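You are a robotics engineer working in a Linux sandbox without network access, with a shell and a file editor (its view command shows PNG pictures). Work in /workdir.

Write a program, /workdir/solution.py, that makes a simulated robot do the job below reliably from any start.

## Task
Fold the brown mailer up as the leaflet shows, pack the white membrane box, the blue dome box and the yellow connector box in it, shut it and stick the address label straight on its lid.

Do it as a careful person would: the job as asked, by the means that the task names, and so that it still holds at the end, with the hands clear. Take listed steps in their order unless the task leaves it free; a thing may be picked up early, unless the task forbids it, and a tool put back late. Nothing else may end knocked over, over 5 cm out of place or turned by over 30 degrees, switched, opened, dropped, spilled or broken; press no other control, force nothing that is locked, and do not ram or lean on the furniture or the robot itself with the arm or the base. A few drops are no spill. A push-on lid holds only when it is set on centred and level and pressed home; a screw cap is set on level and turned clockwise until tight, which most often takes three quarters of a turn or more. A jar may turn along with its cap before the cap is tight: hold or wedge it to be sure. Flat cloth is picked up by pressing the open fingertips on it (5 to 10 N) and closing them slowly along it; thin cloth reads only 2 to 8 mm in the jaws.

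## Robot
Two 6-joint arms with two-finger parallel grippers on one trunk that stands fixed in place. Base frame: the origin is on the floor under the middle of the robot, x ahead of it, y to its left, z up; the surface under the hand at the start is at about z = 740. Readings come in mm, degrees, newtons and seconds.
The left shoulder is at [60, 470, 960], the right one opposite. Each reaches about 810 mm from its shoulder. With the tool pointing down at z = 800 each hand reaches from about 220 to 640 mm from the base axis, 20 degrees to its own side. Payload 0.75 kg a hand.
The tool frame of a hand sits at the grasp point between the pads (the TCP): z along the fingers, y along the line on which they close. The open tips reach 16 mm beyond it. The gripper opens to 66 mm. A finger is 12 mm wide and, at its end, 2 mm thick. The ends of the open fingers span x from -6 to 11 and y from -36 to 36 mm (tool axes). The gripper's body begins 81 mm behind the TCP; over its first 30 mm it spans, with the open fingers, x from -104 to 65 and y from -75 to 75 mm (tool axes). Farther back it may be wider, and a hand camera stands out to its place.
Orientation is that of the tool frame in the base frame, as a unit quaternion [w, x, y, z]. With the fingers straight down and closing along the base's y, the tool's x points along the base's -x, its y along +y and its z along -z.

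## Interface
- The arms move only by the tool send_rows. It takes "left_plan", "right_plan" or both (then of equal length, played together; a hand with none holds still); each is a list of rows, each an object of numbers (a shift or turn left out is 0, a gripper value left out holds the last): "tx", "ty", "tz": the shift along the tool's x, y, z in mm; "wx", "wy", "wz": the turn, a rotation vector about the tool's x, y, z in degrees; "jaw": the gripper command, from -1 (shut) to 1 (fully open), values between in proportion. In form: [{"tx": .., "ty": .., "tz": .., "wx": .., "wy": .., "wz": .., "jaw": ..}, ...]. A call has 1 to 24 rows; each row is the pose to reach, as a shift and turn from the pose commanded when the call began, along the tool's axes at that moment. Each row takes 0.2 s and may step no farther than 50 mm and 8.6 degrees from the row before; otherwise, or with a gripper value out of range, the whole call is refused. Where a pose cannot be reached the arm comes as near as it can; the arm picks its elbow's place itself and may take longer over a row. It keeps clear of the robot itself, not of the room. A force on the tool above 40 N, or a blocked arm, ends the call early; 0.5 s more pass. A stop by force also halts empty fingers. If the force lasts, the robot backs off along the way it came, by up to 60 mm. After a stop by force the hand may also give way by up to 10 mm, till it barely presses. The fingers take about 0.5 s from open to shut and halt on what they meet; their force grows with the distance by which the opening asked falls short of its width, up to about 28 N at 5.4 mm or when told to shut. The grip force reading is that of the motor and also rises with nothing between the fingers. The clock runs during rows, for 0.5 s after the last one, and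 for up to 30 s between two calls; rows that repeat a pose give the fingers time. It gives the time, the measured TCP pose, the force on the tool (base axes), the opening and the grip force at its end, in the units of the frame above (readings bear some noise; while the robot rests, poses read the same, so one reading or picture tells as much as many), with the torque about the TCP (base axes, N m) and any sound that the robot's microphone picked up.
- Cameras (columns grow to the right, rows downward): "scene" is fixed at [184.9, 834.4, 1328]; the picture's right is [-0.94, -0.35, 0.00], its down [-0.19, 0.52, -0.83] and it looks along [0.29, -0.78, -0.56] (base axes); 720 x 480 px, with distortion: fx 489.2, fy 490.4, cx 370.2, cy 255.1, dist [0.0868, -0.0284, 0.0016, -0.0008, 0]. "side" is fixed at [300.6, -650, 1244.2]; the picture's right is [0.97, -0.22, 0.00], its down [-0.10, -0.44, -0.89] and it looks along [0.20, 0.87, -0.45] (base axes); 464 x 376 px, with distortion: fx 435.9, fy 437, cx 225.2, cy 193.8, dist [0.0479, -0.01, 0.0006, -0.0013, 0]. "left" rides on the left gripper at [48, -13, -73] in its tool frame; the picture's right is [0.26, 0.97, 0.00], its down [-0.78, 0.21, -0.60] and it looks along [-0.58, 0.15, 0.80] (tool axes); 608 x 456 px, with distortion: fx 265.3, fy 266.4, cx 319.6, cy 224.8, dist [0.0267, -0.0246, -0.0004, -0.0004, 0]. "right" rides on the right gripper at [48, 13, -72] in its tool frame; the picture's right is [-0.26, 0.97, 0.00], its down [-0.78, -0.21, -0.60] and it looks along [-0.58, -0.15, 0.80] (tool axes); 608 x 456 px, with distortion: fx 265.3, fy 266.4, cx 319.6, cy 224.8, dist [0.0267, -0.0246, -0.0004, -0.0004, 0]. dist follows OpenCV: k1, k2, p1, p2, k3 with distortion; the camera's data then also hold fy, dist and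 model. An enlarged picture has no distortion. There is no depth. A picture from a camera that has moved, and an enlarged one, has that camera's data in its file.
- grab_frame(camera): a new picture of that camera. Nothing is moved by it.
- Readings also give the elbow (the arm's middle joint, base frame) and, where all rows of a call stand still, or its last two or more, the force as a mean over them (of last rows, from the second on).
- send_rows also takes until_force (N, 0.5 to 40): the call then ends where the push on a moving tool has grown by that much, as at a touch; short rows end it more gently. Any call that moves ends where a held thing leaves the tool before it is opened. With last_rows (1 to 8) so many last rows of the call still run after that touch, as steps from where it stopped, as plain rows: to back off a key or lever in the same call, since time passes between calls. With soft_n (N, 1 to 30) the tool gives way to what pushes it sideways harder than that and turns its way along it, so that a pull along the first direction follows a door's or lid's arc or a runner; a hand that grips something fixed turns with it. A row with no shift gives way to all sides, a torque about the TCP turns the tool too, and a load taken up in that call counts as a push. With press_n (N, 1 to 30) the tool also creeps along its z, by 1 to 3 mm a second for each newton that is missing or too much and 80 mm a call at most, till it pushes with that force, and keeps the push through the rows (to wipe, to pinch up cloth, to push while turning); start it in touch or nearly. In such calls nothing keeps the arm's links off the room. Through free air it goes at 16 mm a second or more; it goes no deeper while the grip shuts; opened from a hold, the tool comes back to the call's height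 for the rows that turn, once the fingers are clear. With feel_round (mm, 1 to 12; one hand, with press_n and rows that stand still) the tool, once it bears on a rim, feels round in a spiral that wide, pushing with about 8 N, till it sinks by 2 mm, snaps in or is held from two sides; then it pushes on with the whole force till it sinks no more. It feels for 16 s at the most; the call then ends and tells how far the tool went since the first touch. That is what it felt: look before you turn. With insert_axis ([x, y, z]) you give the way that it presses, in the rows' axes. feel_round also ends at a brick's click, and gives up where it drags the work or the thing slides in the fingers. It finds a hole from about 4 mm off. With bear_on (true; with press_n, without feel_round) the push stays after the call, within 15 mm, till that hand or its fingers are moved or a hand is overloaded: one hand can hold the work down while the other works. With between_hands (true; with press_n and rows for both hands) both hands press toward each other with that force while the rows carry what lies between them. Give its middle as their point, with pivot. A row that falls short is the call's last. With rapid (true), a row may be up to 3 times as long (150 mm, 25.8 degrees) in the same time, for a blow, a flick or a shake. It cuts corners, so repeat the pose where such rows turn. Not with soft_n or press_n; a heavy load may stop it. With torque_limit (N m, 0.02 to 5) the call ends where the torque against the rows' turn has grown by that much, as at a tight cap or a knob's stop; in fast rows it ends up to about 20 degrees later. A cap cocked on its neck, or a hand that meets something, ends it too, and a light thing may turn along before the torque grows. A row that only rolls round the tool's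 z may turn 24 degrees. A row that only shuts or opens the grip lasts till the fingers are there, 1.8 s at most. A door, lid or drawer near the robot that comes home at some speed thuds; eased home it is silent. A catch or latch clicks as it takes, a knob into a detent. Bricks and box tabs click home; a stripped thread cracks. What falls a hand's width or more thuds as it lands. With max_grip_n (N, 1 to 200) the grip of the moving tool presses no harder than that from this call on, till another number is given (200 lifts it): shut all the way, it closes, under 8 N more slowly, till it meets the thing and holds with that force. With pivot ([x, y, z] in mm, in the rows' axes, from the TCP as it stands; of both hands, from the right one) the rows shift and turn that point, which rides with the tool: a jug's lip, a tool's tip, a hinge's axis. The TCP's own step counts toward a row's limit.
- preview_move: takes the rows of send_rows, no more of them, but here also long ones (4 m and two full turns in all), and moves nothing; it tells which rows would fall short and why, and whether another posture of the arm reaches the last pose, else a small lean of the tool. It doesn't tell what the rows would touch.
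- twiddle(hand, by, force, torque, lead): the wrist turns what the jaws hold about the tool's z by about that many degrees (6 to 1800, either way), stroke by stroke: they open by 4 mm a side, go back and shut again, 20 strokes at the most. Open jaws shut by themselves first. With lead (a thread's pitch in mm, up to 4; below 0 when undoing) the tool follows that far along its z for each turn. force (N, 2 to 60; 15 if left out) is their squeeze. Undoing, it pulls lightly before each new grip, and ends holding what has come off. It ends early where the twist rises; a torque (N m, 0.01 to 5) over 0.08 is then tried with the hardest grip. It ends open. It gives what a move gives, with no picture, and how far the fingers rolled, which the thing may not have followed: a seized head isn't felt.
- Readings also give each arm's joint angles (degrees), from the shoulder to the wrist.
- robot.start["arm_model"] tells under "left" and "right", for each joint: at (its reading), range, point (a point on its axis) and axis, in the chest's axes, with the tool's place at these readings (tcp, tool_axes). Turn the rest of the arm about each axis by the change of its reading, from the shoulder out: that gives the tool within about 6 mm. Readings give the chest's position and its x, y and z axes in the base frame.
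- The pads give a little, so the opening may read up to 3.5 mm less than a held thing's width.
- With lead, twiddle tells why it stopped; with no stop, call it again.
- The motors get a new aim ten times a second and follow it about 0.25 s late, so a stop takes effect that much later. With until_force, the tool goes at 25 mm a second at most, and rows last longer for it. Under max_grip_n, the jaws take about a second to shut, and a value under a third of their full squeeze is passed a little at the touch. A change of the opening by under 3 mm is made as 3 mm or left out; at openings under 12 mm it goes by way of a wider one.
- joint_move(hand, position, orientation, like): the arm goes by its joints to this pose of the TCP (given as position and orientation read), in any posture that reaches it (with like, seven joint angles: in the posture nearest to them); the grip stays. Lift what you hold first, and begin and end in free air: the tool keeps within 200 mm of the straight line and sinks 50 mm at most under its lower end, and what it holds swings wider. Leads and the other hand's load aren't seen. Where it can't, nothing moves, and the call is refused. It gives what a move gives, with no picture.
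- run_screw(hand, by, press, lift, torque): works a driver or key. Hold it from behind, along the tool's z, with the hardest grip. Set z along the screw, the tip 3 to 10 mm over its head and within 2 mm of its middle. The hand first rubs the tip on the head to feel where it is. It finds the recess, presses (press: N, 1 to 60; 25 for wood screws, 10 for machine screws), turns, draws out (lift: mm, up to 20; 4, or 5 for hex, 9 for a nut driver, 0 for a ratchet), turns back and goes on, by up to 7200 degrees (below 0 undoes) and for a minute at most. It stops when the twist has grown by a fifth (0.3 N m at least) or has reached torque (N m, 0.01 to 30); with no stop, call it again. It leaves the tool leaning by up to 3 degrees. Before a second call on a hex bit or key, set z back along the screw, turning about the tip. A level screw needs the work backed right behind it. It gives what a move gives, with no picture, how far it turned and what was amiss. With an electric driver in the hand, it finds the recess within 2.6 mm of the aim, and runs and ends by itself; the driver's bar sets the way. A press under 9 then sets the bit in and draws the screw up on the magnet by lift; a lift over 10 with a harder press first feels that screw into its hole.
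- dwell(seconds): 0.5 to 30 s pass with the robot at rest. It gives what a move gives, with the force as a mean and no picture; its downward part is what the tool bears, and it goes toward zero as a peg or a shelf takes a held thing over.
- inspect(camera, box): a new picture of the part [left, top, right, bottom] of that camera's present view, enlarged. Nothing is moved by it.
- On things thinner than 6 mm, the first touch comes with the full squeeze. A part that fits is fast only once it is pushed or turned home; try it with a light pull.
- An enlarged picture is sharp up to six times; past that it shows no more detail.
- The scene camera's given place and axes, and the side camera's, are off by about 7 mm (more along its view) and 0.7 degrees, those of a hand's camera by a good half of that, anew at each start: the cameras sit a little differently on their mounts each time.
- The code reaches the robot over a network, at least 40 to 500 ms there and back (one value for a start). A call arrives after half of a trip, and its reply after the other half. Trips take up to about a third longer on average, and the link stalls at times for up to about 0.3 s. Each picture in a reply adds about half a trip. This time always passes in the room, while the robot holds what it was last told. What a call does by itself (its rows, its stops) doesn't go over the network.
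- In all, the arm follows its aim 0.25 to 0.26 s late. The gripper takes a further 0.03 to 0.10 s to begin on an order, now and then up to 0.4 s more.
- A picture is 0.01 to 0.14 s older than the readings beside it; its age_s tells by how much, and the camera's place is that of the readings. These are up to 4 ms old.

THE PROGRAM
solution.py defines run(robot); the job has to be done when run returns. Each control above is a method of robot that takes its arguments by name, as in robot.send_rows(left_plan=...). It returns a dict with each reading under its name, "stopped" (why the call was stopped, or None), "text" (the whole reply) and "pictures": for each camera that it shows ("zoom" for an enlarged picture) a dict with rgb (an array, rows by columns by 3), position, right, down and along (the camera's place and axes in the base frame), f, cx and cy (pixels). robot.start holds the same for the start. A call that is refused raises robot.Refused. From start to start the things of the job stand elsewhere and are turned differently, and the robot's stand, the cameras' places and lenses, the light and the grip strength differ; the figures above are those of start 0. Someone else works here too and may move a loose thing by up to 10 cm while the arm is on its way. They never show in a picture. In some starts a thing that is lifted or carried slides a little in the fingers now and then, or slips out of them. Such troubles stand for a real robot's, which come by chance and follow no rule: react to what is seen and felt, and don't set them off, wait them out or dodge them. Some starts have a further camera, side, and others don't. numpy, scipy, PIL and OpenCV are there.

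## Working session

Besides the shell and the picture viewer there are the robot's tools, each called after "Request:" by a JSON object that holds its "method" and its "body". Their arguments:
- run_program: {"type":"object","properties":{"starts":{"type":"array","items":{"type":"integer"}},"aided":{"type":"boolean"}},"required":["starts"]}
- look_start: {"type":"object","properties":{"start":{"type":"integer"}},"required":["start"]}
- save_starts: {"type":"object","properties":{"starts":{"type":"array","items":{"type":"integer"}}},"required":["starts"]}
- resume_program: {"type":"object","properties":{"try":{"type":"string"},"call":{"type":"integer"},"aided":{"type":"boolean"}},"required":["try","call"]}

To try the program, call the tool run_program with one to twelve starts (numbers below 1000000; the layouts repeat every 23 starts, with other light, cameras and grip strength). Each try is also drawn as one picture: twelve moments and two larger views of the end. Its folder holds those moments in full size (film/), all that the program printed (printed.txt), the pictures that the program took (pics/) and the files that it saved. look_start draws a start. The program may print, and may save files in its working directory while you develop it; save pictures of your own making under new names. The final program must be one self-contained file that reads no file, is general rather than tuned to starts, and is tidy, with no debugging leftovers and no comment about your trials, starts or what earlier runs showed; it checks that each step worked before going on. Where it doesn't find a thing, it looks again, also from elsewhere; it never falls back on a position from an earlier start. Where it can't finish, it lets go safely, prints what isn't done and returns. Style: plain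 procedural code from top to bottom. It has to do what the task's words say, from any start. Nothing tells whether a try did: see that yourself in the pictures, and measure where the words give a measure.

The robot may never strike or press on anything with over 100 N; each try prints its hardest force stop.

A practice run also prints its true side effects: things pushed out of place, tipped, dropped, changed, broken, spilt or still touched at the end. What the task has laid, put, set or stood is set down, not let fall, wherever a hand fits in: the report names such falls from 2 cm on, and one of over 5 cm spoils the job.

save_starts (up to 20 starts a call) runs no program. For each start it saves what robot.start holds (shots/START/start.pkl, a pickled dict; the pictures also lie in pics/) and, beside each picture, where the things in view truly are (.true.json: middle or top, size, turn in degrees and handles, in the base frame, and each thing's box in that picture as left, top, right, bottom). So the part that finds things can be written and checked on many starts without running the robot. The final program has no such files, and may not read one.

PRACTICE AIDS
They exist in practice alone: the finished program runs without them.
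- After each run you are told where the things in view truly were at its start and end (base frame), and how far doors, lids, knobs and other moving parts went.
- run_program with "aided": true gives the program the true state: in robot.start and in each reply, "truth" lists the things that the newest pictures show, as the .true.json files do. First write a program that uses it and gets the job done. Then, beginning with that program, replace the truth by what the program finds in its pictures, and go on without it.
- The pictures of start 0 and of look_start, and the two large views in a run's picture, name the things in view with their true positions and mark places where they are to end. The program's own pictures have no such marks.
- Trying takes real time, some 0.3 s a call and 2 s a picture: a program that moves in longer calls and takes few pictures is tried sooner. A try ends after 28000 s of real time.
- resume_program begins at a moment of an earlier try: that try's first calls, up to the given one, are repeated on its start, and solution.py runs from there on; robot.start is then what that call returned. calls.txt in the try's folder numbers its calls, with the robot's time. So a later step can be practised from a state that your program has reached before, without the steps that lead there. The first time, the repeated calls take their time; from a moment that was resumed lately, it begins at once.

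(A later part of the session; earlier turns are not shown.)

```bash
cd /workdir; ls runs/121_start82 runs/121_start82/film; ls runs/121_start82/pics | tail -30; tail -50 runs/121_start82/calls.txt | cut -c1-220; cat dev/pics.py
```

```text
runs/121_start82:
calls.txt
film
film.png
pics
printed.txt
solution.py

runs/121_start82/film:
00_0s.png
01_35s.png
02_82s.png
03_122s.png
04_170s.png
05_266s.png
06_370s.png
07_564s.png
08_664s.png
09_779s.png
10_959s.png
11_1081s.png
612_left.json
612_left.png
618_left.json
618_left.png
619_right.json
619_right.png
625_left.json
625_left.png
626_right.json
626_right.png
629_left.json
629_left.png
630_right.json
630_right.png
637_left.json
637_left.png
638_right.json
638_right.png
663_left.json
663_left.png
664_right.json
664_right.png
679_left.json
679_left.png
680_right.json
680_right.png
693_left.json
693_left.png
694_right.json
694_right.png
596 979.6 s send_rows
597 981.8 s send_rows
598 983.5 s send_rows
599 985.3 s send_rows
600 989.2 s dwell
601 990.5 s send_rows
602 991.8 s send_rows
603 992.9 s joint_move
604 994.7 s send_rows
605 995.1 s grab_frame
606 995.7 s grab_frame
607 997.5 s send_rows
608 999.0 s send_rows
609 1000.6 s send_rows
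610 1002.1 s send_rows
611 1004.1 s send_rows
612 1005.4 s send_rows
613 1006.9 s send_rows
614 1008.5 s send_rows
615 1009.6 s send_rows
616 1010.7 s joint_move
617 1013.7 s send_rows
618 1015.4 s send_rows
619 1017.4 s send_rows
620 1017.7 s grab_frame
621 1018.4 s grab_frame
622 1033.8 s send_rows
623 1035.3 s send_rows
624 1036.9 s send_rows
625 1038.1 s send_rows
626 1039.8 s send_rows
627 1041.0 s send_rows
628 1042.6 s send_rows
629 1044.1 s send_rows
630 1045.2 s send_rows
631 1047.2 s send_rows
632 1048.9 s send_rows
633 1050.8 s send_rows
634 1051.2 s grab_frame
635 1051.9 s grab_frame
636 1067.3 s send_rows
637 1069.0 s send_rows
638 1070.5 s send_rows
639 1071.6 s send_rows
640 1073.3 s send_rows
641 1074.5 s send_rows
642 1076.0 s send_rows
643 1077.6 s send_rows
644 1078.7 s send_rows
645 1080.6 s send_rows
import sys,glob,cv2,numpy as np
d=sys.argv[1]; w=int(sys.argv[2]); ims=[]
for n in sys.argv[3:]:
    f=sorted(glob.glob(f'/workdir/runs/{d}/pics/{int(n):03d}_*.png'))[0]; i=cv2.imread(f); i=cv2.resize(i,(w,w*3//4),interpolation=cv2.INTER_AREA)
    cv2.putText(i,f.split('/')[-1][:-4],(3,14),0,.5,(0,255,255),1); ims.append(i)
c=1380//w; ims+=[ims[0]*0]*(-len(ims)%c)
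cv2.imwrite('/workdir/tmp/a.png',np.vstack([np.hstack(ims[i:i+c]) for i in range(0,len(ims),c)]))
```

View /workdir/runs/121_start82/film.png

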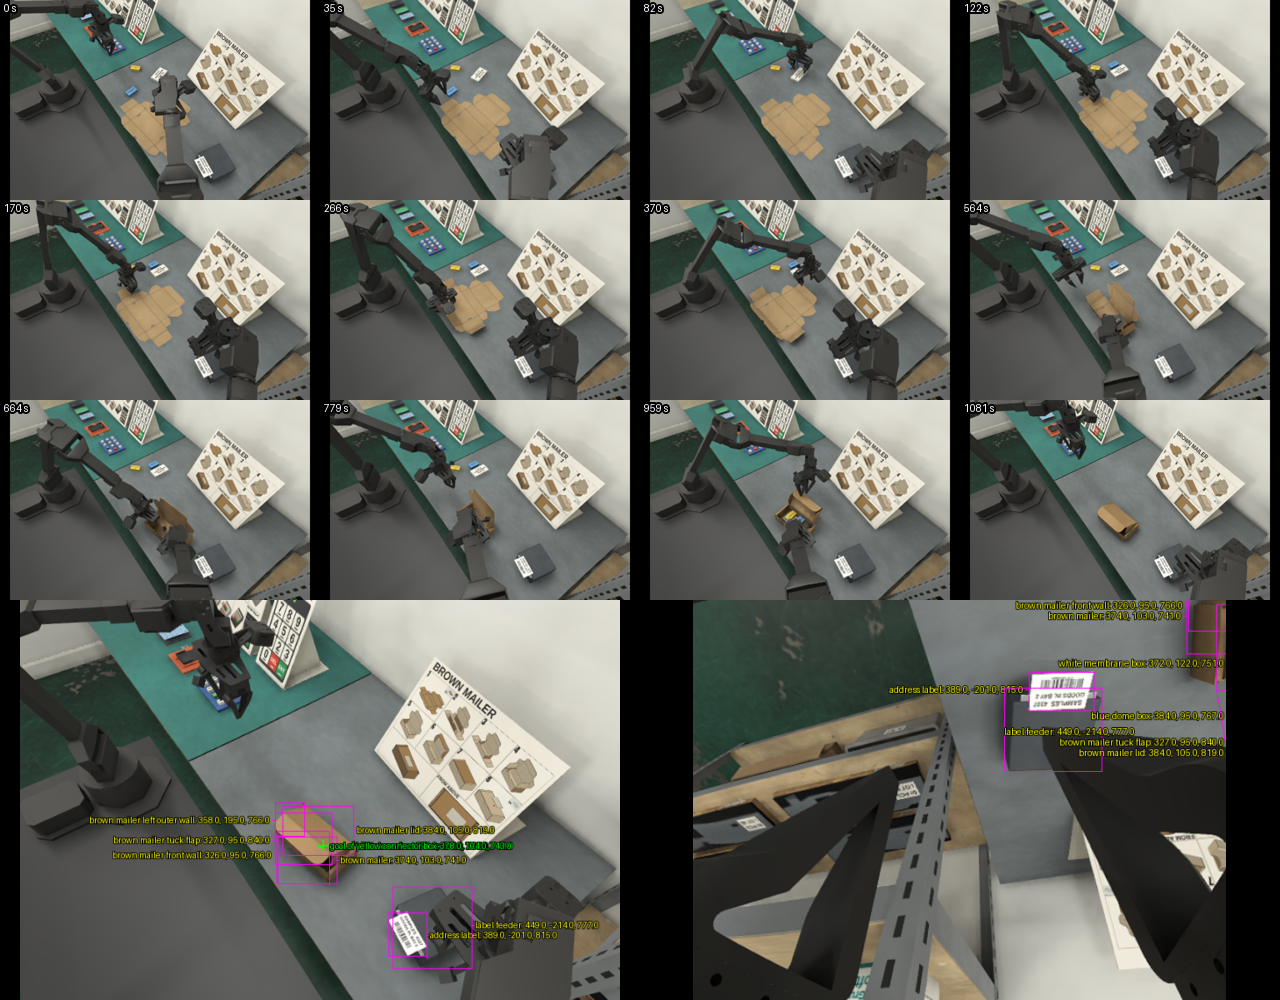

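View /workdir/runs/121_start92/film.png

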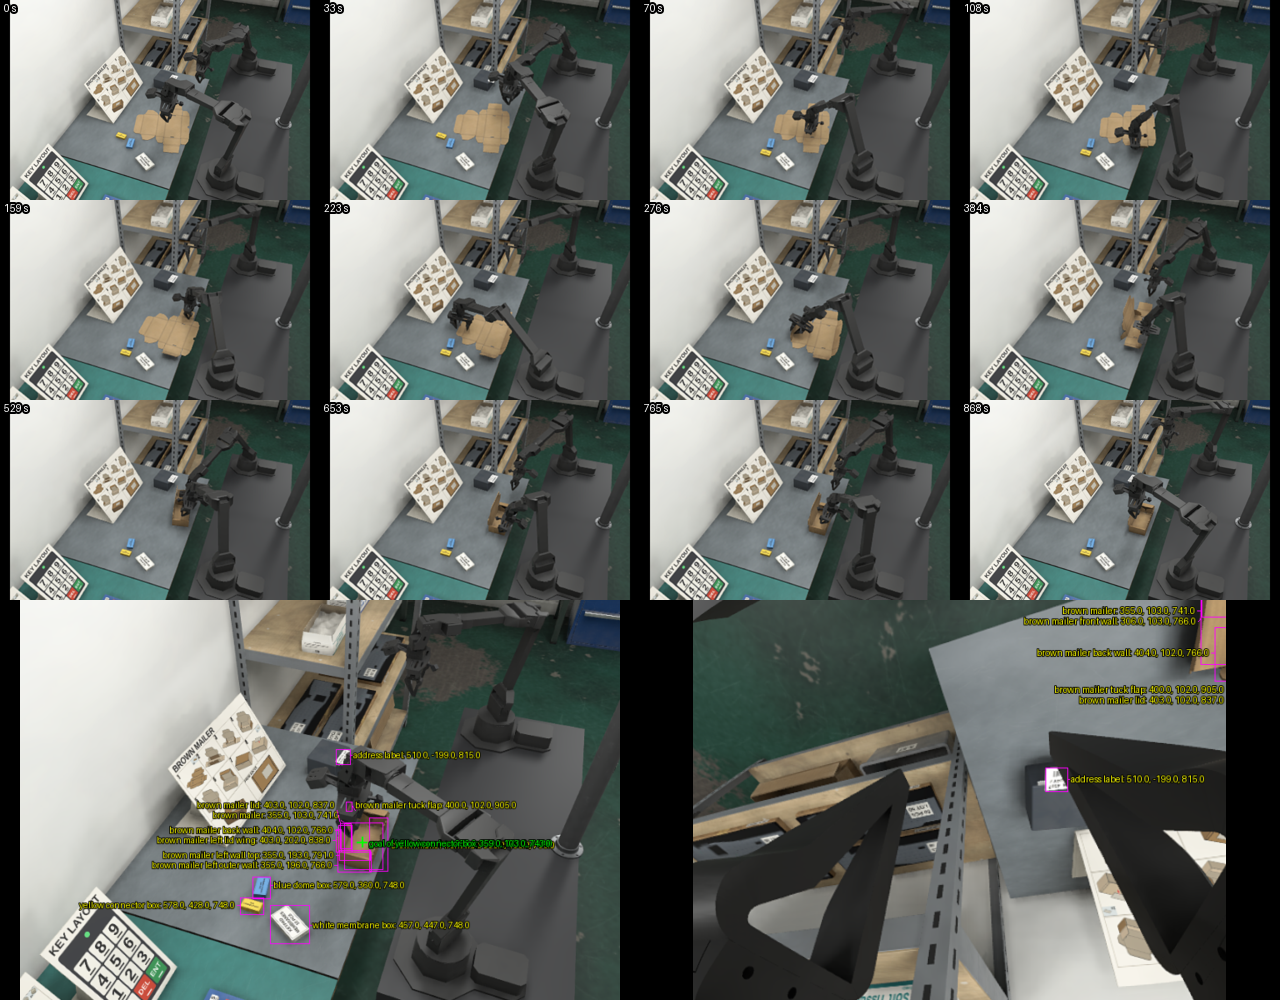

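```bash
cd /workdir; python3 dev/pics.py 121_start82 456 618 619 625 626 629 630 637 638 663 664 679 680; cp tmp/a.png tmp/b.png; ls runs/121_start92/pics | grep png | tr '\n' ' '; grep -n "^def " src/3_job.py | tr '\n' ' ' | cut -c1-3000
```

```text
000_left.png 000_right.png 000_scene.png 000_side.png 005_left.png 006_right.png 010_left.png 011_right.png 014_left.png 015_right.png 018_left.png 020_left.png 022_left.png 025_left.png 027_left.png 030_left.png 032_left.png 035_right.png 038_right.png 040_right.png 043_right.png 045_right.png 047_right.png 050_right.png 055_left.png 065_left.png 073_left.png 075_left.png 076_right.png 086_left.png 087_right.png 091_left.png 092_right.png 105_left.png 106_right.png 120_left.png 121_right.png 131_left.png 132_right.png 135_left.png 136_right.png 149_left.png 150_right.png 162_left.png 163_right.png 166_left.png 167_right.png 179_left.png 180_right.png 193_left.png 194_right.png 204_left.png 205_right.png 207_left.png 208_right.png 221_left.png 222_right.png 234_left.png 235_right.png 245_left.png 246_right.png 258_left.png 259_right.png 267_left.png 268_right.png 282_left.png 283_right.png 298_left.png 299_right.png 302_left.png 303_right.png 313_left.png 314_right.png 324_left.png 325_right.png 334_left.png 335_right.png 345_left.png 346_right.png 366_left.png 367_right.png 378_left.png 379_right.png 389_left.png 390_right.png 399_left.png 400_right.png 425_left.png 426_right.png 442_left.png 443_right.png 450_left.png 451_right.png 459_left.png 460_right.png 477_left.png 478_right.png 480_left.png 481_right.png 499_left.png 500_right.png 503_left.png 504_right.png 521_left.png 522_right.png 536_left.png 537_right.png 540_left.png 541_right.png 550_left.png 551_right.png 567_left.png 568_right.png 570_left.png 571_right.png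 590_left.png 591_right.png 594_left.png 595_right.png 612_left.png 613_right.png 627_left.png 628_right.png 632_left.png 633_right.png 641_left.png 642_right.png 658_left.png 659_right.png 661_left.png 662_right.png 680_left.png 681_right.png 684_left.png 685_right.png 703_left.png 704_right.png 7:def at(h, p, body, jaw, aside=0): 12:def on(h, panel, angles, p, body, jaw=Z, aside=0): 17:def spot(panel, angles, p): 21:def force(x, y, z): 25:def stay(h, rows=2, **how): 29:def rise(h, height, **how): 33:def bear(h, T, newtons, jaw=0): 40:def lift_off(h): 45:def leaning(p): 52:def slide(start, end, newtons): 61:def pinch(h, what): 72:def from_shoulder(p): 76:def handy(p, margin=0): 82:def grasp(T): 87:def holds(name): 91:def approach(name): 105:def clearance(name): 110:def footprint(name): 118:def distance_from(mask): 122:def fetch(name): 132:def pick(name): 151:def in_the_way(name): 156:def park(name): 173:def take_stock(): 183:def watch(): 188:def clear_table(): 207:def astride(edge, inset, height, tilt, width, lean=0): 216:def middle_of(T): 220:def draw(goal): 235:def prise(name, least=28): 271:def seize(name, edge, lean=0): 291:def release(name): 298:def lay_ready(): 320:def raise_edges(): 333:def back_wall(): 384:def front_hold(h, height, tilt=-8): 388:def let_go(h): 395:def peer(h): 399:def front_wall(): 412:def change_hands(): 429:def steady_for(h): 440:def fold_ear(h, wall): 470:def fold_ears(h): 487:def crease_side(h): 518:def right_walls(): 534:def lock_side(h): 574:def clamp(h, y=-28): 587:def unclamp(h): 594:def bring(h, x, y, yaw=-90): 602:def left_side(): 609:def right_side(): 618:def beside(h): 622:def stand_by(): 626:def fold_wing(h): 664:def right_wing(): 671:def left_wing(): 678:def fold_tuck(): 706:def place_of(name): 711:def carry_in(name, x, y, z): 729:def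 shove(name, x, z): 750:def outside(name): 754:def pack(name, x, y, z): 770:def tuck_in(): 804:def on_lid(angle, tilt=0, width=36): 809:def check_lid(): 816:def shut(): 833:def nip(slope, skew): 838:def reach_for_label(): 855:def take_label(): 872:def grip_seen(grip): 883:def lay_label(): 909:def press_label(): 945:def begin(robot): 955:def stand_clear(): 973:def carry_out(do, arguments): 986:def run(robot): 
```

View /workdir/tmp/b.png

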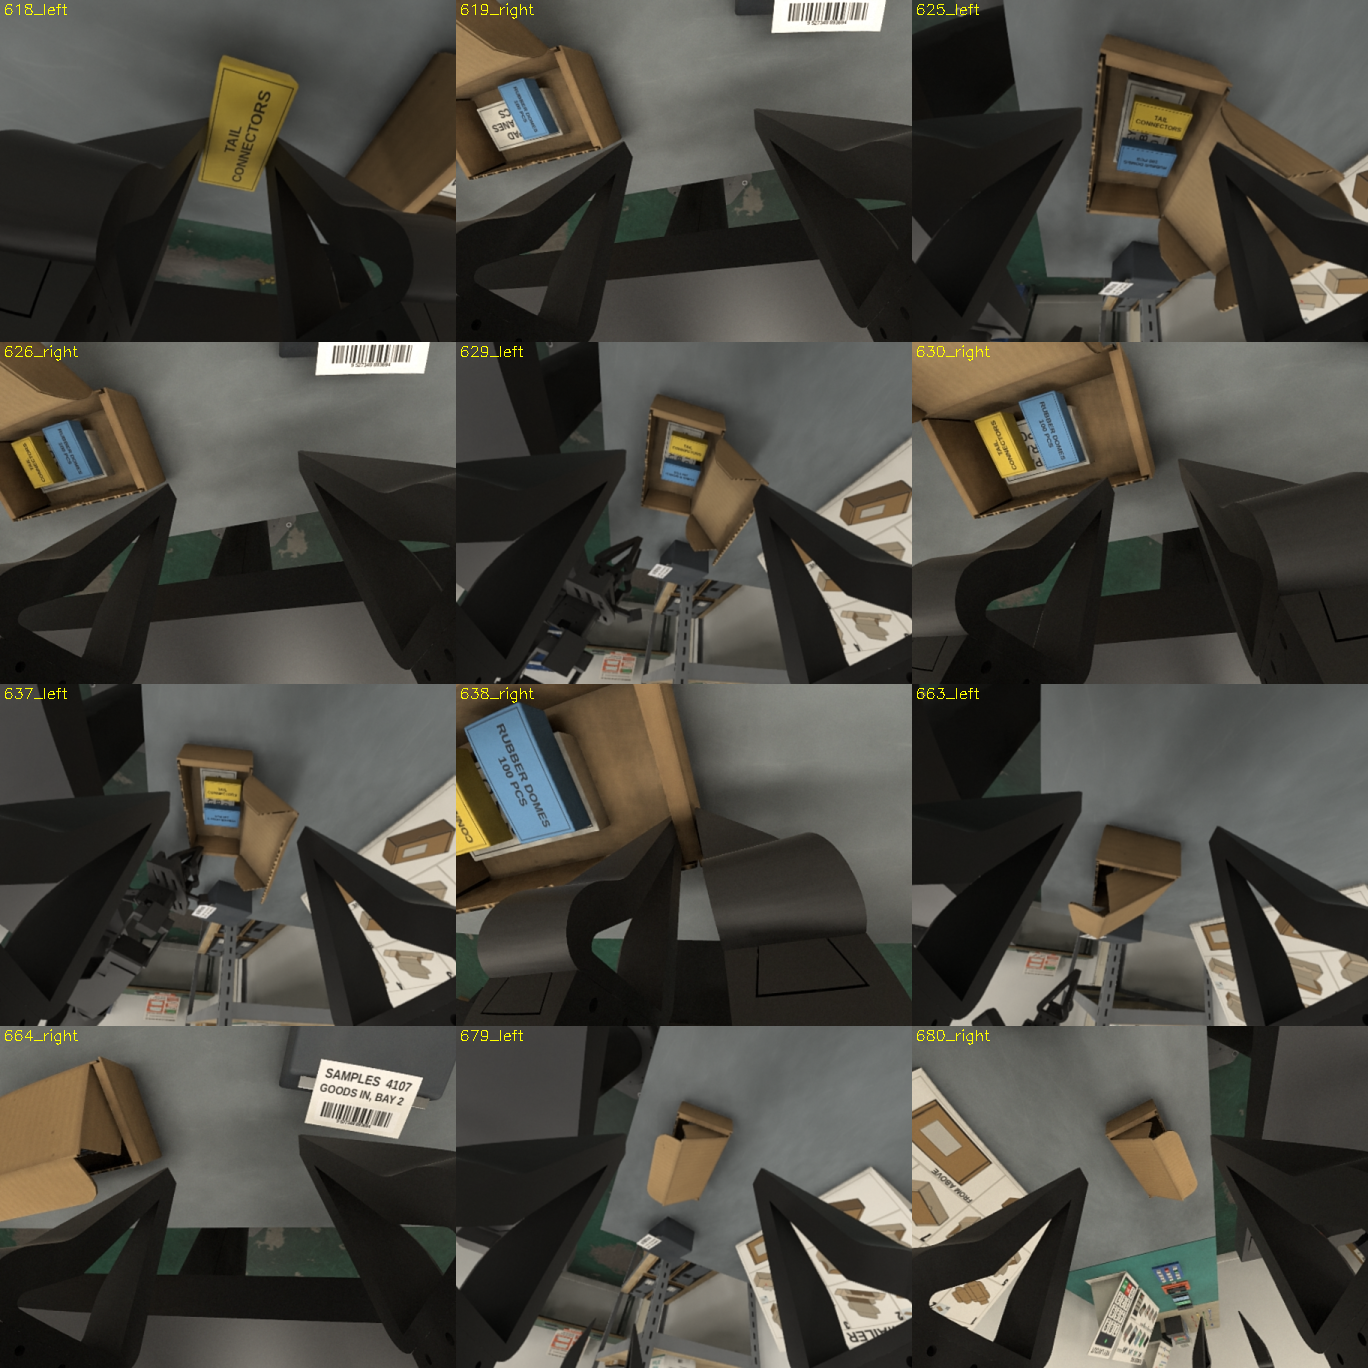

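```bash
cd /workdir; sed -n 1,110p src/3_job.py; sed -n 385,668p src/3_job.py
```

```text
# ---------------------------------------------------------------- small moves

X, Y, Z = np.eye(3)
SLACK = np.zeros(3)


def at(h, p, body, jaw, aside=0):
    """A hand's pose, given in the mailer's frame."""
    return S[MAILER] @ tool(h, p, body, jaw, aside)


def on(h, panel, angles, p, body, jaw=Z, aside=0):
    """A hand's pose, given from the middle of the card in the flat blank and folded along with a panel."""
    return S[MAILER] @ frames(angles)[panel] @ pose(1.5 * Z) @ tool(h, p, body, jaw, aside)


def spot(panel, angles, p):
    return apply(frames(angles)[panel], p + 1.5 * Z)


def force(x, y, z):
    return S[MAILER][:3, :3] @ (x, y, z)


def stay(h, rows=2, **how):
    step(h, [S['goal'][h]] * rows, **how)


def rise(h, height, **how):
    move(h, up(S['goal'][h], height), **how)


def bear(h, T, newtons, jaw=0):
    """Come down on a spot and bear on it."""
    swing(h, up(T, 70), up(T, 8), jaw=jaw, grip=200)
    move(h, T, speed=20)
    step(h, [tip(h)], push=-newtons * Z)


def lift_off(h):
    step(h, [up(S['goal'][h], z) for z in (2, 8)], push=SLACK)
    rise(h, 62)


def leaning(p):
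    """A pose of the left hand at p, leaning as little as its reach and the robot's trunk allow."""
    inward = unit((SHOULDER[LEFT] - p) * (1, 1, 0))
    poses = [tool(RIGHT, p, k * inward + (max(300 - p[0], 0) / 250, .15, 1), Y) for k in np.arange(0, .7, .05)]
    return next((T for T in poses if norm(reach(LEFT, T)) < 520), poses[-1])


def slide(start, end, newtons):
    """Bear on a thing and, if it is still there, draw it over the table."""
    path = [leaning(p) for p in np.linspace(start, end, 5)]
    bear(LEFT, path[0], newtons)
    if tip(LEFT)[2, 3] > start[2] - 8:
        move(LEFT, *path, speed=90, push=3.3 * unit(end - start) - newtons * Z)
    lift_off(LEFT)


def pinch(h, what):
    stay(h, 3, jaw=0, grip=200)
    if opening(h) < 1:
        raise Trouble(f'the {h} hand missed the {what}')


# ---------------------------------------------------------------- clearing the table

ROOM = flat(382, 175, 0)  # the middle of the room in which the blank is turned


def from_shoulder(p):
    return norm(p[..., :2] - SHOULDER[LEFT][:2], axis=-1)


def handy(p, margin=0):
    """Whether a box at p is within the left hand's reach, with room for a finger between it and the mailer."""
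    from_mailer = norm(p[..., :2] - S[MAILER][:2, 3], axis=-1)
    return (from_shoulder(p) < 572 - margin) & (p[..., 0] > 275 + margin) & (from_mailer > 150 + margin)


def grasp(T):
    """The left hand's pose on a box."""
    return pose(T[:3, 3] + 6 * Z, rot(z=wrap(heading(T[:, 0]) + 45, 180) - 45) @ rot(y=180))


def holds(name):
    return abs(opening(LEFT) - SHAPES[name]['width']) < 5


def approach(name):
    """Bring the left hand over a box and see it from there."""
    for _ in range(4):
        before = S[name]
        p = before[:3, 3]
        swing(LEFT, up(grasp(before), 85) if handy(p) else vantage(LEFT, p, 0, 60 * (p[0] > 350), 260), jaw=66)
        if not locate(name, [snap(LEFT)], TABLE, before):
            rise(LEFT, 150)
            find(name, TABLE)
        elif norm((S[name] - before)[:, 3]) < 15:
            return
    raise Trouble(f'the {name} does not stay in its place')


def clearance(name):
    """For each cell of the map, how far it is from all but this box and the bare table."""
    return distance_from(~S['bare'] + sum(footprint(other) for other in (MAILER, *BOXES) if other != name))


def footprint(name):
    return astride((-55 if h == LEFT else 45, -48.5, -90, 49), 0, height, tilt, 0, .25 * SIDE[h])


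def let_go(h):
    S['holder'] = None
    stay(h, 1, push=SLACK)
    step(h, [up(S['goal'][h], z) for z in (4, 8)], jaw=30)
    rise(h, 100)


def peer(h):
    swing(h, at(h, (210, -20, 150), (.8, 0, 1), -X), jaw=66)


def front_wall():
    """Stand the front wall up and hold the mailer down by it."""
    edge = (-55, -48.5, -90, 49)
    swing(LEFT, astride(edge, 10, 150, -3, 64, -.25), jaw=64)
    seize('front', edge, -.25)
    S[MAILER] = flat(364, 132, -90)
    move(LEFT, front_hold(LEFT, 6), speed=100)
    move(LEFT, front_hold(LEFT, 5), push=-15 * Z)
    S['holder'] = LEFT
    peer(RIGHT)
    look({'front': 80})


def change_hands():
    """Pass the front wall to the right hand."""
    swing(RIGHT, front_hold(RIGHT, 150), jaw=66)
    look()
    move(RIGHT, front_hold(RIGHT, 70), jaw=40)
    move(RIGHT, front_hold(RIGHT, 6), speed=120)
    pinch(RIGHT, 'front wall')
    let_go(LEFT)
    move(LEFT, at(LEFT, (170, -60, 150), (.2, -.1, 1), Y))
    S[MAILER] = flat(380, 40, -79)
    move(RIGHT, front_hold(RIGHT, 6), speed=100)
    move(RIGHT, front_hold(RIGHT, 5), push=-15 * Z)
    S['holder'] = RIGHT
    peer(LEFT)
    look()


def steady_for(h):
    """Have the other hand hold the front wall while this one works on its side."""
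    if not S['holder']:
        swing(RIGHT, at(RIGHT, (200, 30, 130), (.42, 0, 1), -X))
        front_wall()
    if S['holder'] == h:
        change_hands()


# ---------------------------------------------------------------- the sides

def fold_ear(h, wall):
    """Sweep an ear inward, with shut fingers, almost flat against its wall."""
    s, name = (1 if wall == 'back' else -1), f'{h} {wall} ear'
    start = int(np.clip(S['angles'].get(name, 0), -45, 40))

    def hand(p, k=0):
        if wall == 'front':
            return at(h, p, (.15, -.05 - .2 * k, 1), X)
        return at(h, p, (.82 + k * (.14 if h == LEFT else -.25), .05 - .44 * k, 1), toward(160 + 30 * min(k, 1)))

    def folded(angle):
        return {wall: 84 + 2 * s, f'right {wall} ear': angle, name: angle}

    def behind(angle):
        p = spot(f'right {wall} ear', folded(angle), (122, s * 70, -7))
        p += np.interp(angle, (-40, 20), (1, 0)) * np.array((3, 13 * s, 0))
        return hand(p, np.interp(angle, (0, 80, 110, 168), (0, 1, 1, 1.3)))

    def push(angle):
        return force(*1.3 * frames(folded(angle))[name][:3, 2])

    y = s * max(62 - 44 * sin(start), 76)
    move(h, hand((150, y, 80)), hand((135, y, 20)), behind(min(start, 0) - 8), jaw=0, speed=120)
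    S['angles'][name] = 90
    move(h, *map(behind, range(start, 61, 20)), push=push(60), speed=60)
    move(h, *map(behind, (80, 100, 120, 149 + 19 * s)), push=push(130), speed=60)
    wait(2.5)
    move(h, behind(110), up(behind(95), 45), push=SLACK)


def fold_ears(h):
    steady_for(h)
    for wall, body, jaw in (('back', (.7, 0, 1), -X), ('front', (.25, -.1, 1), X)):
        name = f'{h} {wall} ear'
        for _ in range(4):
            before = S['angles'].get(name, 0)
            if before > 62:
                break
            swing(h, at(h, (170, -20, 110), body, jaw), jaw=0)
            fold_ear(h, wall)
            move(h, at(h, (170, -10, 110), body, jaw))
            stay(h, jaw=66)
            look({name: before}, {name: 55})
        else:
            raise Trouble(f'the {name} does not stay in')


def crease_side(h):
    """Break the creases of a side wall, the one at its top most of all."""
    def hand(outer, top, inner, out, off=0):
        angles = {f'{h} outer': outer, f'{h} top': top, f'{h} inner': inner}
        return on(h, f'{h} inner', angles, (149 + out, -8, off), (1, -.2, 0), -Z)

    steady_for(h)
    inward, deep = force(-SIDE[h], 0, 0), -10.5 - SIDE[h]
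    T = at(h, (203, -8, 4), (.2, -.2, 1), X, 33)
    swing(h, up(T, 90), jaw=66, grip=200)
    move(h, T)
    move(h, hand(0, 0, 82, 10), jaw=0, speed=18)
    if opening(h) < 1:
        raise Trouble(f'the {h} hand missed the side flap')
    move(h, hand(20, 0, 65, 12), hand(45, 0, 42, 12), hand(70, 0, 18, 12), hand(86, 0, 0, 12),
         speed=50, push=1.5 * inward)
    move(h, hand(76, 0, 0, 12, -34), jaw=50, push=SLACK, speed=60)
    move(h, hand(76, 0, 0, deep, -34), speed=50)
    move(h, hand(76, 0, 0, deep, -10), hand(80, 0, 0, deep), jaw=14, speed=40, push=inward)
    pinch(h, 'side wall')
    move(h, hand(72, 15, 0, -9.8), hand(60, 30, 0, -8.8), hand(40, 56, 0, -6.8), speed=50, push=-2 * inward - 2 * Z)
    move(h, hand(25, 74, 0, -5.8), hand(12, 88, 0, -4.8), hand(4, 97, 0, -3.8), speed=50, push=-3 * Z)
    wait(3)
    move(h, hand(30, 68, 0, -4), hand(55, 42, 0, -4), hand(86, 12, 0, -4), speed=70, push=1.5 * inward)
    wait(2)
    S['angles'].update({f'{h} outer': 48, f'{h} top': 40, f'{h} inner': 15})
    move(h, hand(70, 22, 0, -4), hand(48, 40, 0, -4), push=SLACK, speed=80)
    move(h, hand(48, 40, 0, 2, 3), jaw=40, speed=20)
    move(h, hand(48, 40, 0, 70, 3))


def right_walls():
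    """Nudge the back wall upright by its lid, and turn the front wall upright."""
    def hand(*p):
        return at(LEFT, p, (.4, -.2, 1), X)

    def behind(angle):
        return hand(*spot('back', {'back': angle}, (65, 220, -7)))

    swing(LEFT, hand(130, 0, 215), jaw=0)
    move(LEFT, hand(120, 115, 215), hand(65, 115, 205), behind(70))
    move(LEFT, behind(78), behind(85), behind(91), speed=120)
    move(LEFT, hand(65, 70, 215), hand(150, 0, 215))
    move(RIGHT, pose(S['goal'][RIGHT][:3, 3], front_hold(RIGHT, 5, 1)[:3, :3]))
    S['angles'].update(back=89, front=89)


def lock_side(h):
    """Roll a side wall over the ears between the open fingers, then squeeze it and push its tab home."""
    def fork(outer, inner, k=1):
        d = np.subtract(outer, inner)
        middle = np.add(outer, inner) / 2
        return at(h, (middle[0], -8 * k, middle[1]), (-d[1] / norm(d), -.08 - .16 * k, d[0] / norm(d)), (d[0], 0, d[1]))

    def squeeze(height, width=10):
        return fork((95, height), (95 - width, height))

    creases, clicks = [f'{h} {name}' for name in ('outer', 'top', 'inner')], S['clicks']
    for _ in range(3):
        swing(h, fork((183, 122), (173, 125), 0), jaw=10, grip=200)
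        look()
        move(h, fork((183, 52), (173, 55), 0), fork((148, 52), (138, 55), 0), speed=100)
        for outer, inner, k in (((148, 32), (102, 53), 0), ((118, 36), (72, 58), 0), ((96, 38), (58, 54), .2),
                                ((96, 35), (63, 46), .6), ((96, 33), (70, 38), 1), ((96, 33), (77, 35), 1)):
            width = norm(np.subtract(outer, inner))
            move(h, fork(outer, inner, k), jaw=width, push=force(-SIDE[h], 0, 0), speed=30, turn=25)
        move(h, squeeze(19, 27), jaw=27, speed=25)
        step(h, [squeeze(20, 22), squeeze(22, 17), squeeze(24, 13), squeeze(25), squeeze(26)], jaw=9, push=SLACK)
        stay(h, 3, jaw=0)
        step(h, [squeeze(z) for z in (26, 24, 22)], jaw=0, push=-24 * Z)
        step(h, [squeeze(z) for z in (21, 19.5, 18)], jaw=0, push=-27 * Z)
        step(h, [tip(h)] * 2, jaw=0, push=SLACK)
        stay(h, 1, jaw=40)
        S['angles'].update(dict.fromkeys(creases, 90))
        rise(h, 100, jaw=66)
        look(dict(zip(creases, (55, 50, 60))))
        upright = S['angles'][f'{h} outer'] > 78
        if upright and S['clicks'] == clicks:  # the tab rests on the rim of its slot
            bear(h, at(h, (86, -8, 54), (0, -.4, 1), -Y), 28)
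            wait(1)
            lift_off(h)
            move(h, at(h, (170, -20, 130), (0, -.4, 1), -Y))
        if upright and S['clicks'] > clicks:
            return
    raise Trouble(f'the {h} side wall does not lock')


def clamp(h, y=-28):
    """Hold the mailer down by a locked side wall."""
    if S['holder'] == h:
        return
    swing(h, at(h, (100, y - 5, 125), (0, -.3, 1), X), jaw=36, grip=200)
    look()
    T = at(h, (90, y, 36), (0, -.3, 1), X)
    move(h, up(T, 45), T, speed=120)
    pinch(h, 'side wall')
    stay(h, push=-15 * Z)
    S['holder'] = h


def unclamp(h):
    S['holder'] = None
    stay(h, 1, push=SLACK)
    stay(h, jaw=36)
    rise(h, 80)


def bring(h, x, y, yaw=-90):
    """Move the clamped mailer to where the other hand can work on it."""
    stay(h, 1, push=SLACK)
    T, S[MAILER] = flat(x, y, yaw) @ inv(S[MAILER]) @ S['goal'][h], flat(x, y, yaw)
    move(h, T, speed=80)
    stay(h, 1, push=-15 * Z)


def left_side():
    steady_for(LEFT)
    right_walls()
    lock_side(LEFT)
    let_go(RIGHT)


def right_side():
    swing(RIGHT, at(RIGHT, (170, -20, 150), (.2, -.1, 1), X))
    clamp(LEFT, -20)
    bring(LEFT, 366, 103)
    lock_side(RIGHT)


# ---------------------------------------------------------------- the lid

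def beside(h):
    return at(h, (150, 0, 170), (.2, 0, 1), -Y)


def stand_by():
    swing(RIGHT, at(RIGHT, (205, -40, 150), (0, -.3, 1), X), jaw=66)


def fold_wing(h):
    """Twist a wing of the lid inward, then crimp it flat on the lid so that it springs back square."""
    name = f'{h} wing'

    def held(angle):
        return on(h, name, {**lid, name: angle}, (107, 155, 0), (.27, 1, 0))

    def crimp(x, inside, outside=12):
        return on(h, 'lid', lid, (x, 156, (inside - outside) / 2), (1, 1, 0))

    S['angles'].setdefault(name, 0)
    for _ in range(4):
        swing(h, at(h, (70, -30, 180), (.2, -.15, 1), X), jaw=36)
        look({name: 0}, {name: 55})
        lid, angle = {key: S['angles'][key] for key in ('back', 'lid')}, S['angles'][name]
        if angle > 75:
            return
        swing(h, beside(h))
        if angle < 45:
            swing(h, back(held(angle), 50))
            move(h, held(angle), speed=100)
            stay(h, 3, jaw=0)
            move(h, *map(held, np.linspace(angle, 105, 5)[1:]))
            wait(2)
            move(h, held(80), held(58))
            stay(h, jaw=24)
            move(h, back(held(58), 45))
        S['angles'][name] = 91
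        swing(h, back(crimp(125, 23), 30), jaw=35)
        move(h, crimp(125, 23))
        for x, inside, outside in ((85, 23, 12), (68, 21, 12), (60, 14, 8)):
            move(h, crimp(x, inside, outside), jaw=inside + outside, speed=40, push=force(-SIDE[h], 0, 0))
        step(h, [crimp(60, 5, 2)] * 4, jaw=4, push=SLACK)
        move(h, crimp(70, 23), jaw=35, speed=30)
        move(h, back(crimp(110, 23), 30))
    raise Trouble(f'the {name} does not stay folded')


def right_wing():
    clamp(LEFT, -20)
    fold_wing(RIGHT)
    swing(RIGHT, at(RIGHT, (130, -40, 150), (0, -.3, 1), X))
    unclamp(LEFT)
```

```bash
cd /workdir; python3 dev/pics.py 121_start92 456 335 346 366 367 443 450 451 460 477 478 480 481; cat dev/batch.py; wc dev/harness.py; cat dev/harness.py
```

```text
import sys
sys.path.insert(0,'/workdir/dev')
from harness import *
def run(robot):
    H['limit']=1100
    go(robot)
  156   736 10469 dev/harness.py
"development wrapper round main.py: logs against the truth, keeps views and states"
import sys,pickle,copy,traceback,time,os
sys.path[:0]=['/workdir','/workdir/dev']
import main
from main import *
np.set_printoptions(suppress=True,precision=1,linewidth=220,floatmode='fixed')
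cv2.setNumThreads(1)
H=dict(n=0,truth={},seen={},level=1,t=0)
def log(*a): print(*a,file=H.get('out'),flush=True)
def f0(v,f='%.0f'): return ','.join(f%x for x in v)
def snapshot(): return copy.deepcopy({k:(v if k!='reply' else {a:b for a,b in v.items() if a!='pictures'}) for k,v in S.items() if k not in('robot','views')})
def where():
    skip=('play','step','move','swing','run','snap','<listcomp>','<lambda>','wait','<module>')
    return '>'.join(f'{f.name}:{f.lineno}' for f in [f for f in traceback.extract_stack() if f.filename.endswith('main.py') and f.name not in skip][-2:])
NAMES={'brown mailer':MAILER,'white membrane box':WHITE,'blue dome box':BLUE,'yellow connector box':YELLOW,'address label':LABEL}
def panel(n):
    n=n[len('brown mailer '):]
    for a,b in (('wall top','top'),(' wall',''),('lid wing','wing'),(' flap','')): n=n.replace(a,b)
    return n
def digest(truth):
    D={'angles':{}}
    for t in truth or []:
        if t['name'] in NAMES: D[NAMES[t['name']]]=(*t['centre'],t['yaw'],t['tilt'])
        elif t['name'].startswith('brown mailer') and 'now' in t: D['angles'][panel(t['name'])]=t['now']
    return D
def short(n): return ''.join(w[0] for w in n.split()) if ' ' in n else n
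class Proxy:
    def __init__(s,robot): s.robot=robot; s.start=robot.start; s.Refused=robot.Refused
    def __getattr__(s,name):
        def call(**k):
            if name=='preview_move':
                r=s.robot.preview_move(**k); H['n']+=1; log('#%d preview'%H['n'],r['text'][:200].replace('\n',' ')); return r
            r=getattr(s.robot,name)(**k); H['n']+=1; H['t']=r.get('t',H['t']); D=digest(r.get('truth')); H['truth']=D
            pickle.dump((H['n'],{a:b for a,b in r.items() if a not in('pictures','text','arm_model')}),H['replies']); H['replies'].flush()
            if name in('grab_frame','inspect'):
                shot={a:b for a,b in list(r['pictures'].values())[0].items() if a!='rgb'}
                pickle.dump(dict(n=H['n'],hand=k['camera'],shot=shot,reply={a:b for a,b in r.items() if a!='pictures'},S=snapshot(),truth=D,where=where()),H['views']); H['views'].flush()
                cv2.imwrite('v%03d.png'%H['n'],np.uint8(list(r['pictures'].values())[0]['rgb'])[:,:,::-1],[cv2.IMWRITE_PNG_COMPRESSION,1])
                return r
            extra=[re.sub(r'stopped: stopped in row (\d+) .(.).*?: the (held|force)(.*? at \d+ N)?.*',lambda m:'STOP %s%s %s%s'%(m[2],m[1],m[3],(m[4] or '')[-5:]),f'{a}: {str(v)[:100]}') for a,v in r.items() if not a.startswith(('stopped in','left_','right_','chest','left joints','right joints','stops so')) and a not in('t','text','pictures','truth','arm_model') and v]
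            new={a:v for a,v in D['angles'].items() if abs(v-H['seen'].get(a,0))>1.5}; H['seen'].update(new)
            hs=[h for h in HANDS if h+'_plan' in k or k.get('hand')==h]; I=inv(S.get(MAILER,np.eye(4))); o=[]
            for h in hs:
                T=forward(h,np.delete(r[h+'_joint angles'],2)+S['offset'][h]); F=r[h+'_contact_force']
                o.append(f"{h[0]}{f0((I@T)[:3,3])} e{f0((I@T-I@S['goal'][h])[:3,3])} w{r[h+'_gripper_width']:.0f}/{r[h+'_grip_force']:.0f}"+(' F'+f0(F) if norm(F)>7 else ''))
            m=D.get(MAILER); ms=f0(m) if m and m!=H.get('m') else ''; H['m']=m or H.get('m')
            print('#%d %.0f'%(H['n'],H['t']),where(),*o,ms,*sorted('%s=%.0f'%(short(a),v) for a,v in new.items()),*extra,file=H['full'],flush=True)
            if extra: print('#%d'%H['n'],where().split('>')[-1],*extra,file=H['out'].f[0],flush=True)
            return r
        return call
class Both:
    def __init__(s,*f): s.f=f
    def write(s,x): [f.write(x) for f in s.f]
    def flush(s): [f.flush() for f in s.f]
def errors(name,T):
    t=H['truth'].get(name)
    if not t: return '?'
    T=inv(S.get('bias',np.eye(4)))@T
    return f0([*(T[:2,3]-t[:2]),wrap(heading(T[:,0])-t[3],360 if name==MAILER else 180)],'%.1f')
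def go(robot,first=0,last=None,resume=None,then=None,state=None):
    H['full']=open('full.txt','w'); H['out']=Both(open('out.txt','w'),H['full']); H['views']=open('views.pkl','wb'); keep=open('states.pkl','wb'); H['replies']=open('replies.pkl','wb')
    with suppress(KeyError): begin(Proxy(robot))
    if resume:
        import glob; A=[]
        for d in glob.glob(f'/workdir/runs/{resume}_*'): A+=load(d+'/states.pkl')
        a=min(A,key=lambda a:abs(a['t']-robot.start['t'])); S.update(a['S']); H['n']=a['n']; S['reply']=robot.start
        first=[s[0] for s in main.STEPS].index(a['next']); log('resumed',a['next'],a['t'],robot.start['t'])
    if state: S.update(state['S']); H['n']=state['n']; first=[s[0] for s in main.STEPS].index(state['next'])
    try:
        for i,(what,do,*args) in list(enumerate(main.STEPS))[first:]:
            pickle.dump(dict(t=H['t'] or robot.start['t'],n=H['n'],next=what,S=snapshot()),keep); keep.flush()
            log('==',what,'#%d %.0fs cpu %.0f'%(H['n'],H['t'],time.process_time()))
            if what==last: break
            if carry_out(do,args): log('GAVE UP'); break
        else: main.stand_clear()
        if then: then()
    except Exception as e:
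        log('FAIL',repr(e)[:300],*[f'{f.name}:{f.lineno}' for f in traceback.extract_tb(e.__traceback__) if f.filename.endswith(('main.py','harness.py','solution.py'))][1:])
    pickle.dump(dict(t=H['t'],n=H['n'],next=None,S=snapshot()),open('end.pkl','wb'))
    log('end #%d %.0fs cpu %.0f'%(H['n'],H['t'],time.process_time()))
def load(fn):
    f=open(fn,'rb'); A=[]
    while f.peek(1): A.append(pickle.load(f))
    return A
class Replay:
    def __init__(s,d,rec): s.d,s.rec=d,rec
    def grab_frame(s,camera):
        return {**s.rec['reply'],'pictures':{camera:{**s.rec['shot'],'rgb':cv2.imread('%s/v%03d.png'%(s.d,s.rec['n']))[:,:,::-1]}}}
def view_of(d,rec,**over):
    S.clear(); S.update(copy.deepcopy(rec['S'])); S.update(over); S['robot']=Replay(d,rec); H['truth']=rec['truth']; return snap(rec['hand'])
def paint(view,pairs=()):
    im=np.clip(np.exp(view['log'])-10,0,255)[:,:,::-1].astype(np.uint8).copy(); im[view['hidden']>0,0]=np.minimum(im[view['hidden']>0,0].astype(int)+70,255)
    for v in pairs:
        for e in v[2]: cv2.circle(im,tuple(np.int32(e*16).tolist()),20,(0,0,255),-1,cv2.LINE_AA,4)
    return im
def wire(im,view,name,T,angles={},colour=(0,255,0)):
    m=SHAPES[name]
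    for n,F in frames(angles,name).items():
        P=apply(inv(eye(view))@T@F,[(x,y,m['thickness']) for x,y in m['panels'][n][3]])
        if P[:,2].min()>10: cv2.polylines(im,[np.int32(pixels(view,P)*16)],True,colour,1,cv2.LINE_AA,4)
    return im
def sheet(ims,cols=3,w=456,fn='/workdir/tmp/a.png'):
    ims=[cv2.resize(i,(w,w*i.shape[0]//i.shape[1]),interpolation=cv2.INTER_AREA) for i in ims]; ims+=[ims[0]*0]*(-len(ims)%cols)
    cv2.imwrite(fn,np.vstack([np.hstack(ims[i:i+cols]) for i in range(0,len(ims),cols)]))
_track,_fit,_locate,_snap,_search=main.track,main.fit,main.locate,main.snap,main.search
def fit_(*a,**k):
    f=_fit(*a,**k); H.setdefault('fits',[]).append(f); return f
def snap_(h):
    v=_snap(h); v['truth']=H['truth']; v['n']=H['n']; return v
def search_(*a,**k):
    r=_search(*a,**k); H['score']=r[1]; return r
def t_count():
    S['nb']=S.get('nb',0)+1; return True
def merged(views):
    D={}; A={}
    for v in views: D.update(v['truth']); A.update(v['truth'].get('angles',{}))
    H['truth']={**D,'angles':A}; return H['truth']
def track_(views,guesses,*a,**k):
    H['fits']=[]; D=merged(views); before=errors(MAILER,S[MAILER]); ok=_track(views,guesses,*a,**k); f=next((f for f in H['fits'] if f['angles'] is S['angles']),H['fits'][-1])
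    if ok and MAILER in D and 'prise' in where() and t_count(): t=D[MAILER]; S['bias']=mix(S.get('bias',np.eye(4)),S[MAILER]@inv(flat(t[0],t[1],t[3])),1/S['nb'])
    A=D['angles']; off={n:S['angles'].get(n,0)-v for n,v in A.items()}; names={n for g in guesses for n in g}
    log('#%d'%H['n'],where().split('>')[0],'LOOK' if ok else 'LOST','%.2f/%d'%(f['share'],f['hits']),'was',before,'is',errors(MAILER,S[MAILER]),
        *['%s=%s%s'%(short(n),'%.0f'%A[n] if n in A else '~%.0f'%S['angles'][n],'%+.0f'%off[n] if n in off else '') for n in sorted(names|{n for n in off if abs(off[n])>4})])
    if H.get('cheat') and MAILER in D:
        t=D[MAILER]; T=S.get('bias',np.eye(4))@flat(t[0],t[1],t[3])
        if span(T,S[MAILER],*((5,2.5) if 'bias' in S else (14,5)))>1: S[MAILER]=T; log('   CHEAT pose')
        S['angles'].update({n:A[n] for n in off if abs(off[n])>10}); return True
    return ok
def locate_(name,views,*a,**k):
    H['fits']=[]; merged(views); ok=_locate(name,views,*a,**k); f=H['fits'][-1]
    log('#%d'%H['n'],where().split('>')[-1],name,'ok' if ok else 'LOST','%.2f %.2f/%d'%(H['score'],f['share'],f['hits']),f0([*f['pose'][:2,3],heading(f['pose'][:,0])]),errors(name,f['pose'])); return ok
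main.track,main.fit,main.locate,main.snap,main.search=track_,fit_,locate_,snap_,search_; snap=snap_
_clear=main.stand_clear
def clear_():
    e=sys.exc_info()[1]
    if e: log('#%d TROUBLE'%H['n'],str(e)[:70],*[f'{f.name}:{f.lineno}' for f in traceback.extract_tb(e.__traceback__) if f.name not in('play','step','move','swing','carry_out')])
    if e and H['t']>H.get('limit',1e9): raise RuntimeError('time limit')
    _clear()
main.stand_clear=clear_

class Rerun:
    "answers from the record of an earlier try up to call `until`, then hands over to the robot"
    def __init__(s,robot,d,until):
        s.robot,s.d,s.until=robot,'/workdir/runs/'+d,until; s.start=robot.start; s.Refused=robot.Refused
        s.V={r['n']:r for r in load(s.d+'/views.pkl')}; s.R=dict(load(s.d+'/replies.pkl')) if os.path.exists(s.d+'/replies.pkl') else {}
    def __getattr__(s,name):
        def call(**k):
            n=H['n']+1
            if n>s.until: return getattr(s.robot,name)(**k)
            if name=='grab_frame': return {**s.R.get(n,{}),**Replay(s.d,s.V[n]).grab_frame(**k)}
            if n==s.until: return s.start
            return {'text':'',**(s.R.get(n) or s.V[min(m for m in s.V if m>n)]['S']['reply'])}
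        return call
def again(robot,d,until,last=None,then=None):
    a=[a for a in load(f'/workdir/runs/{d}/states.pkl') if a['n']<=until][-1]
    go(Rerun(robot,d,until),last=last,then=then,state=a)
```

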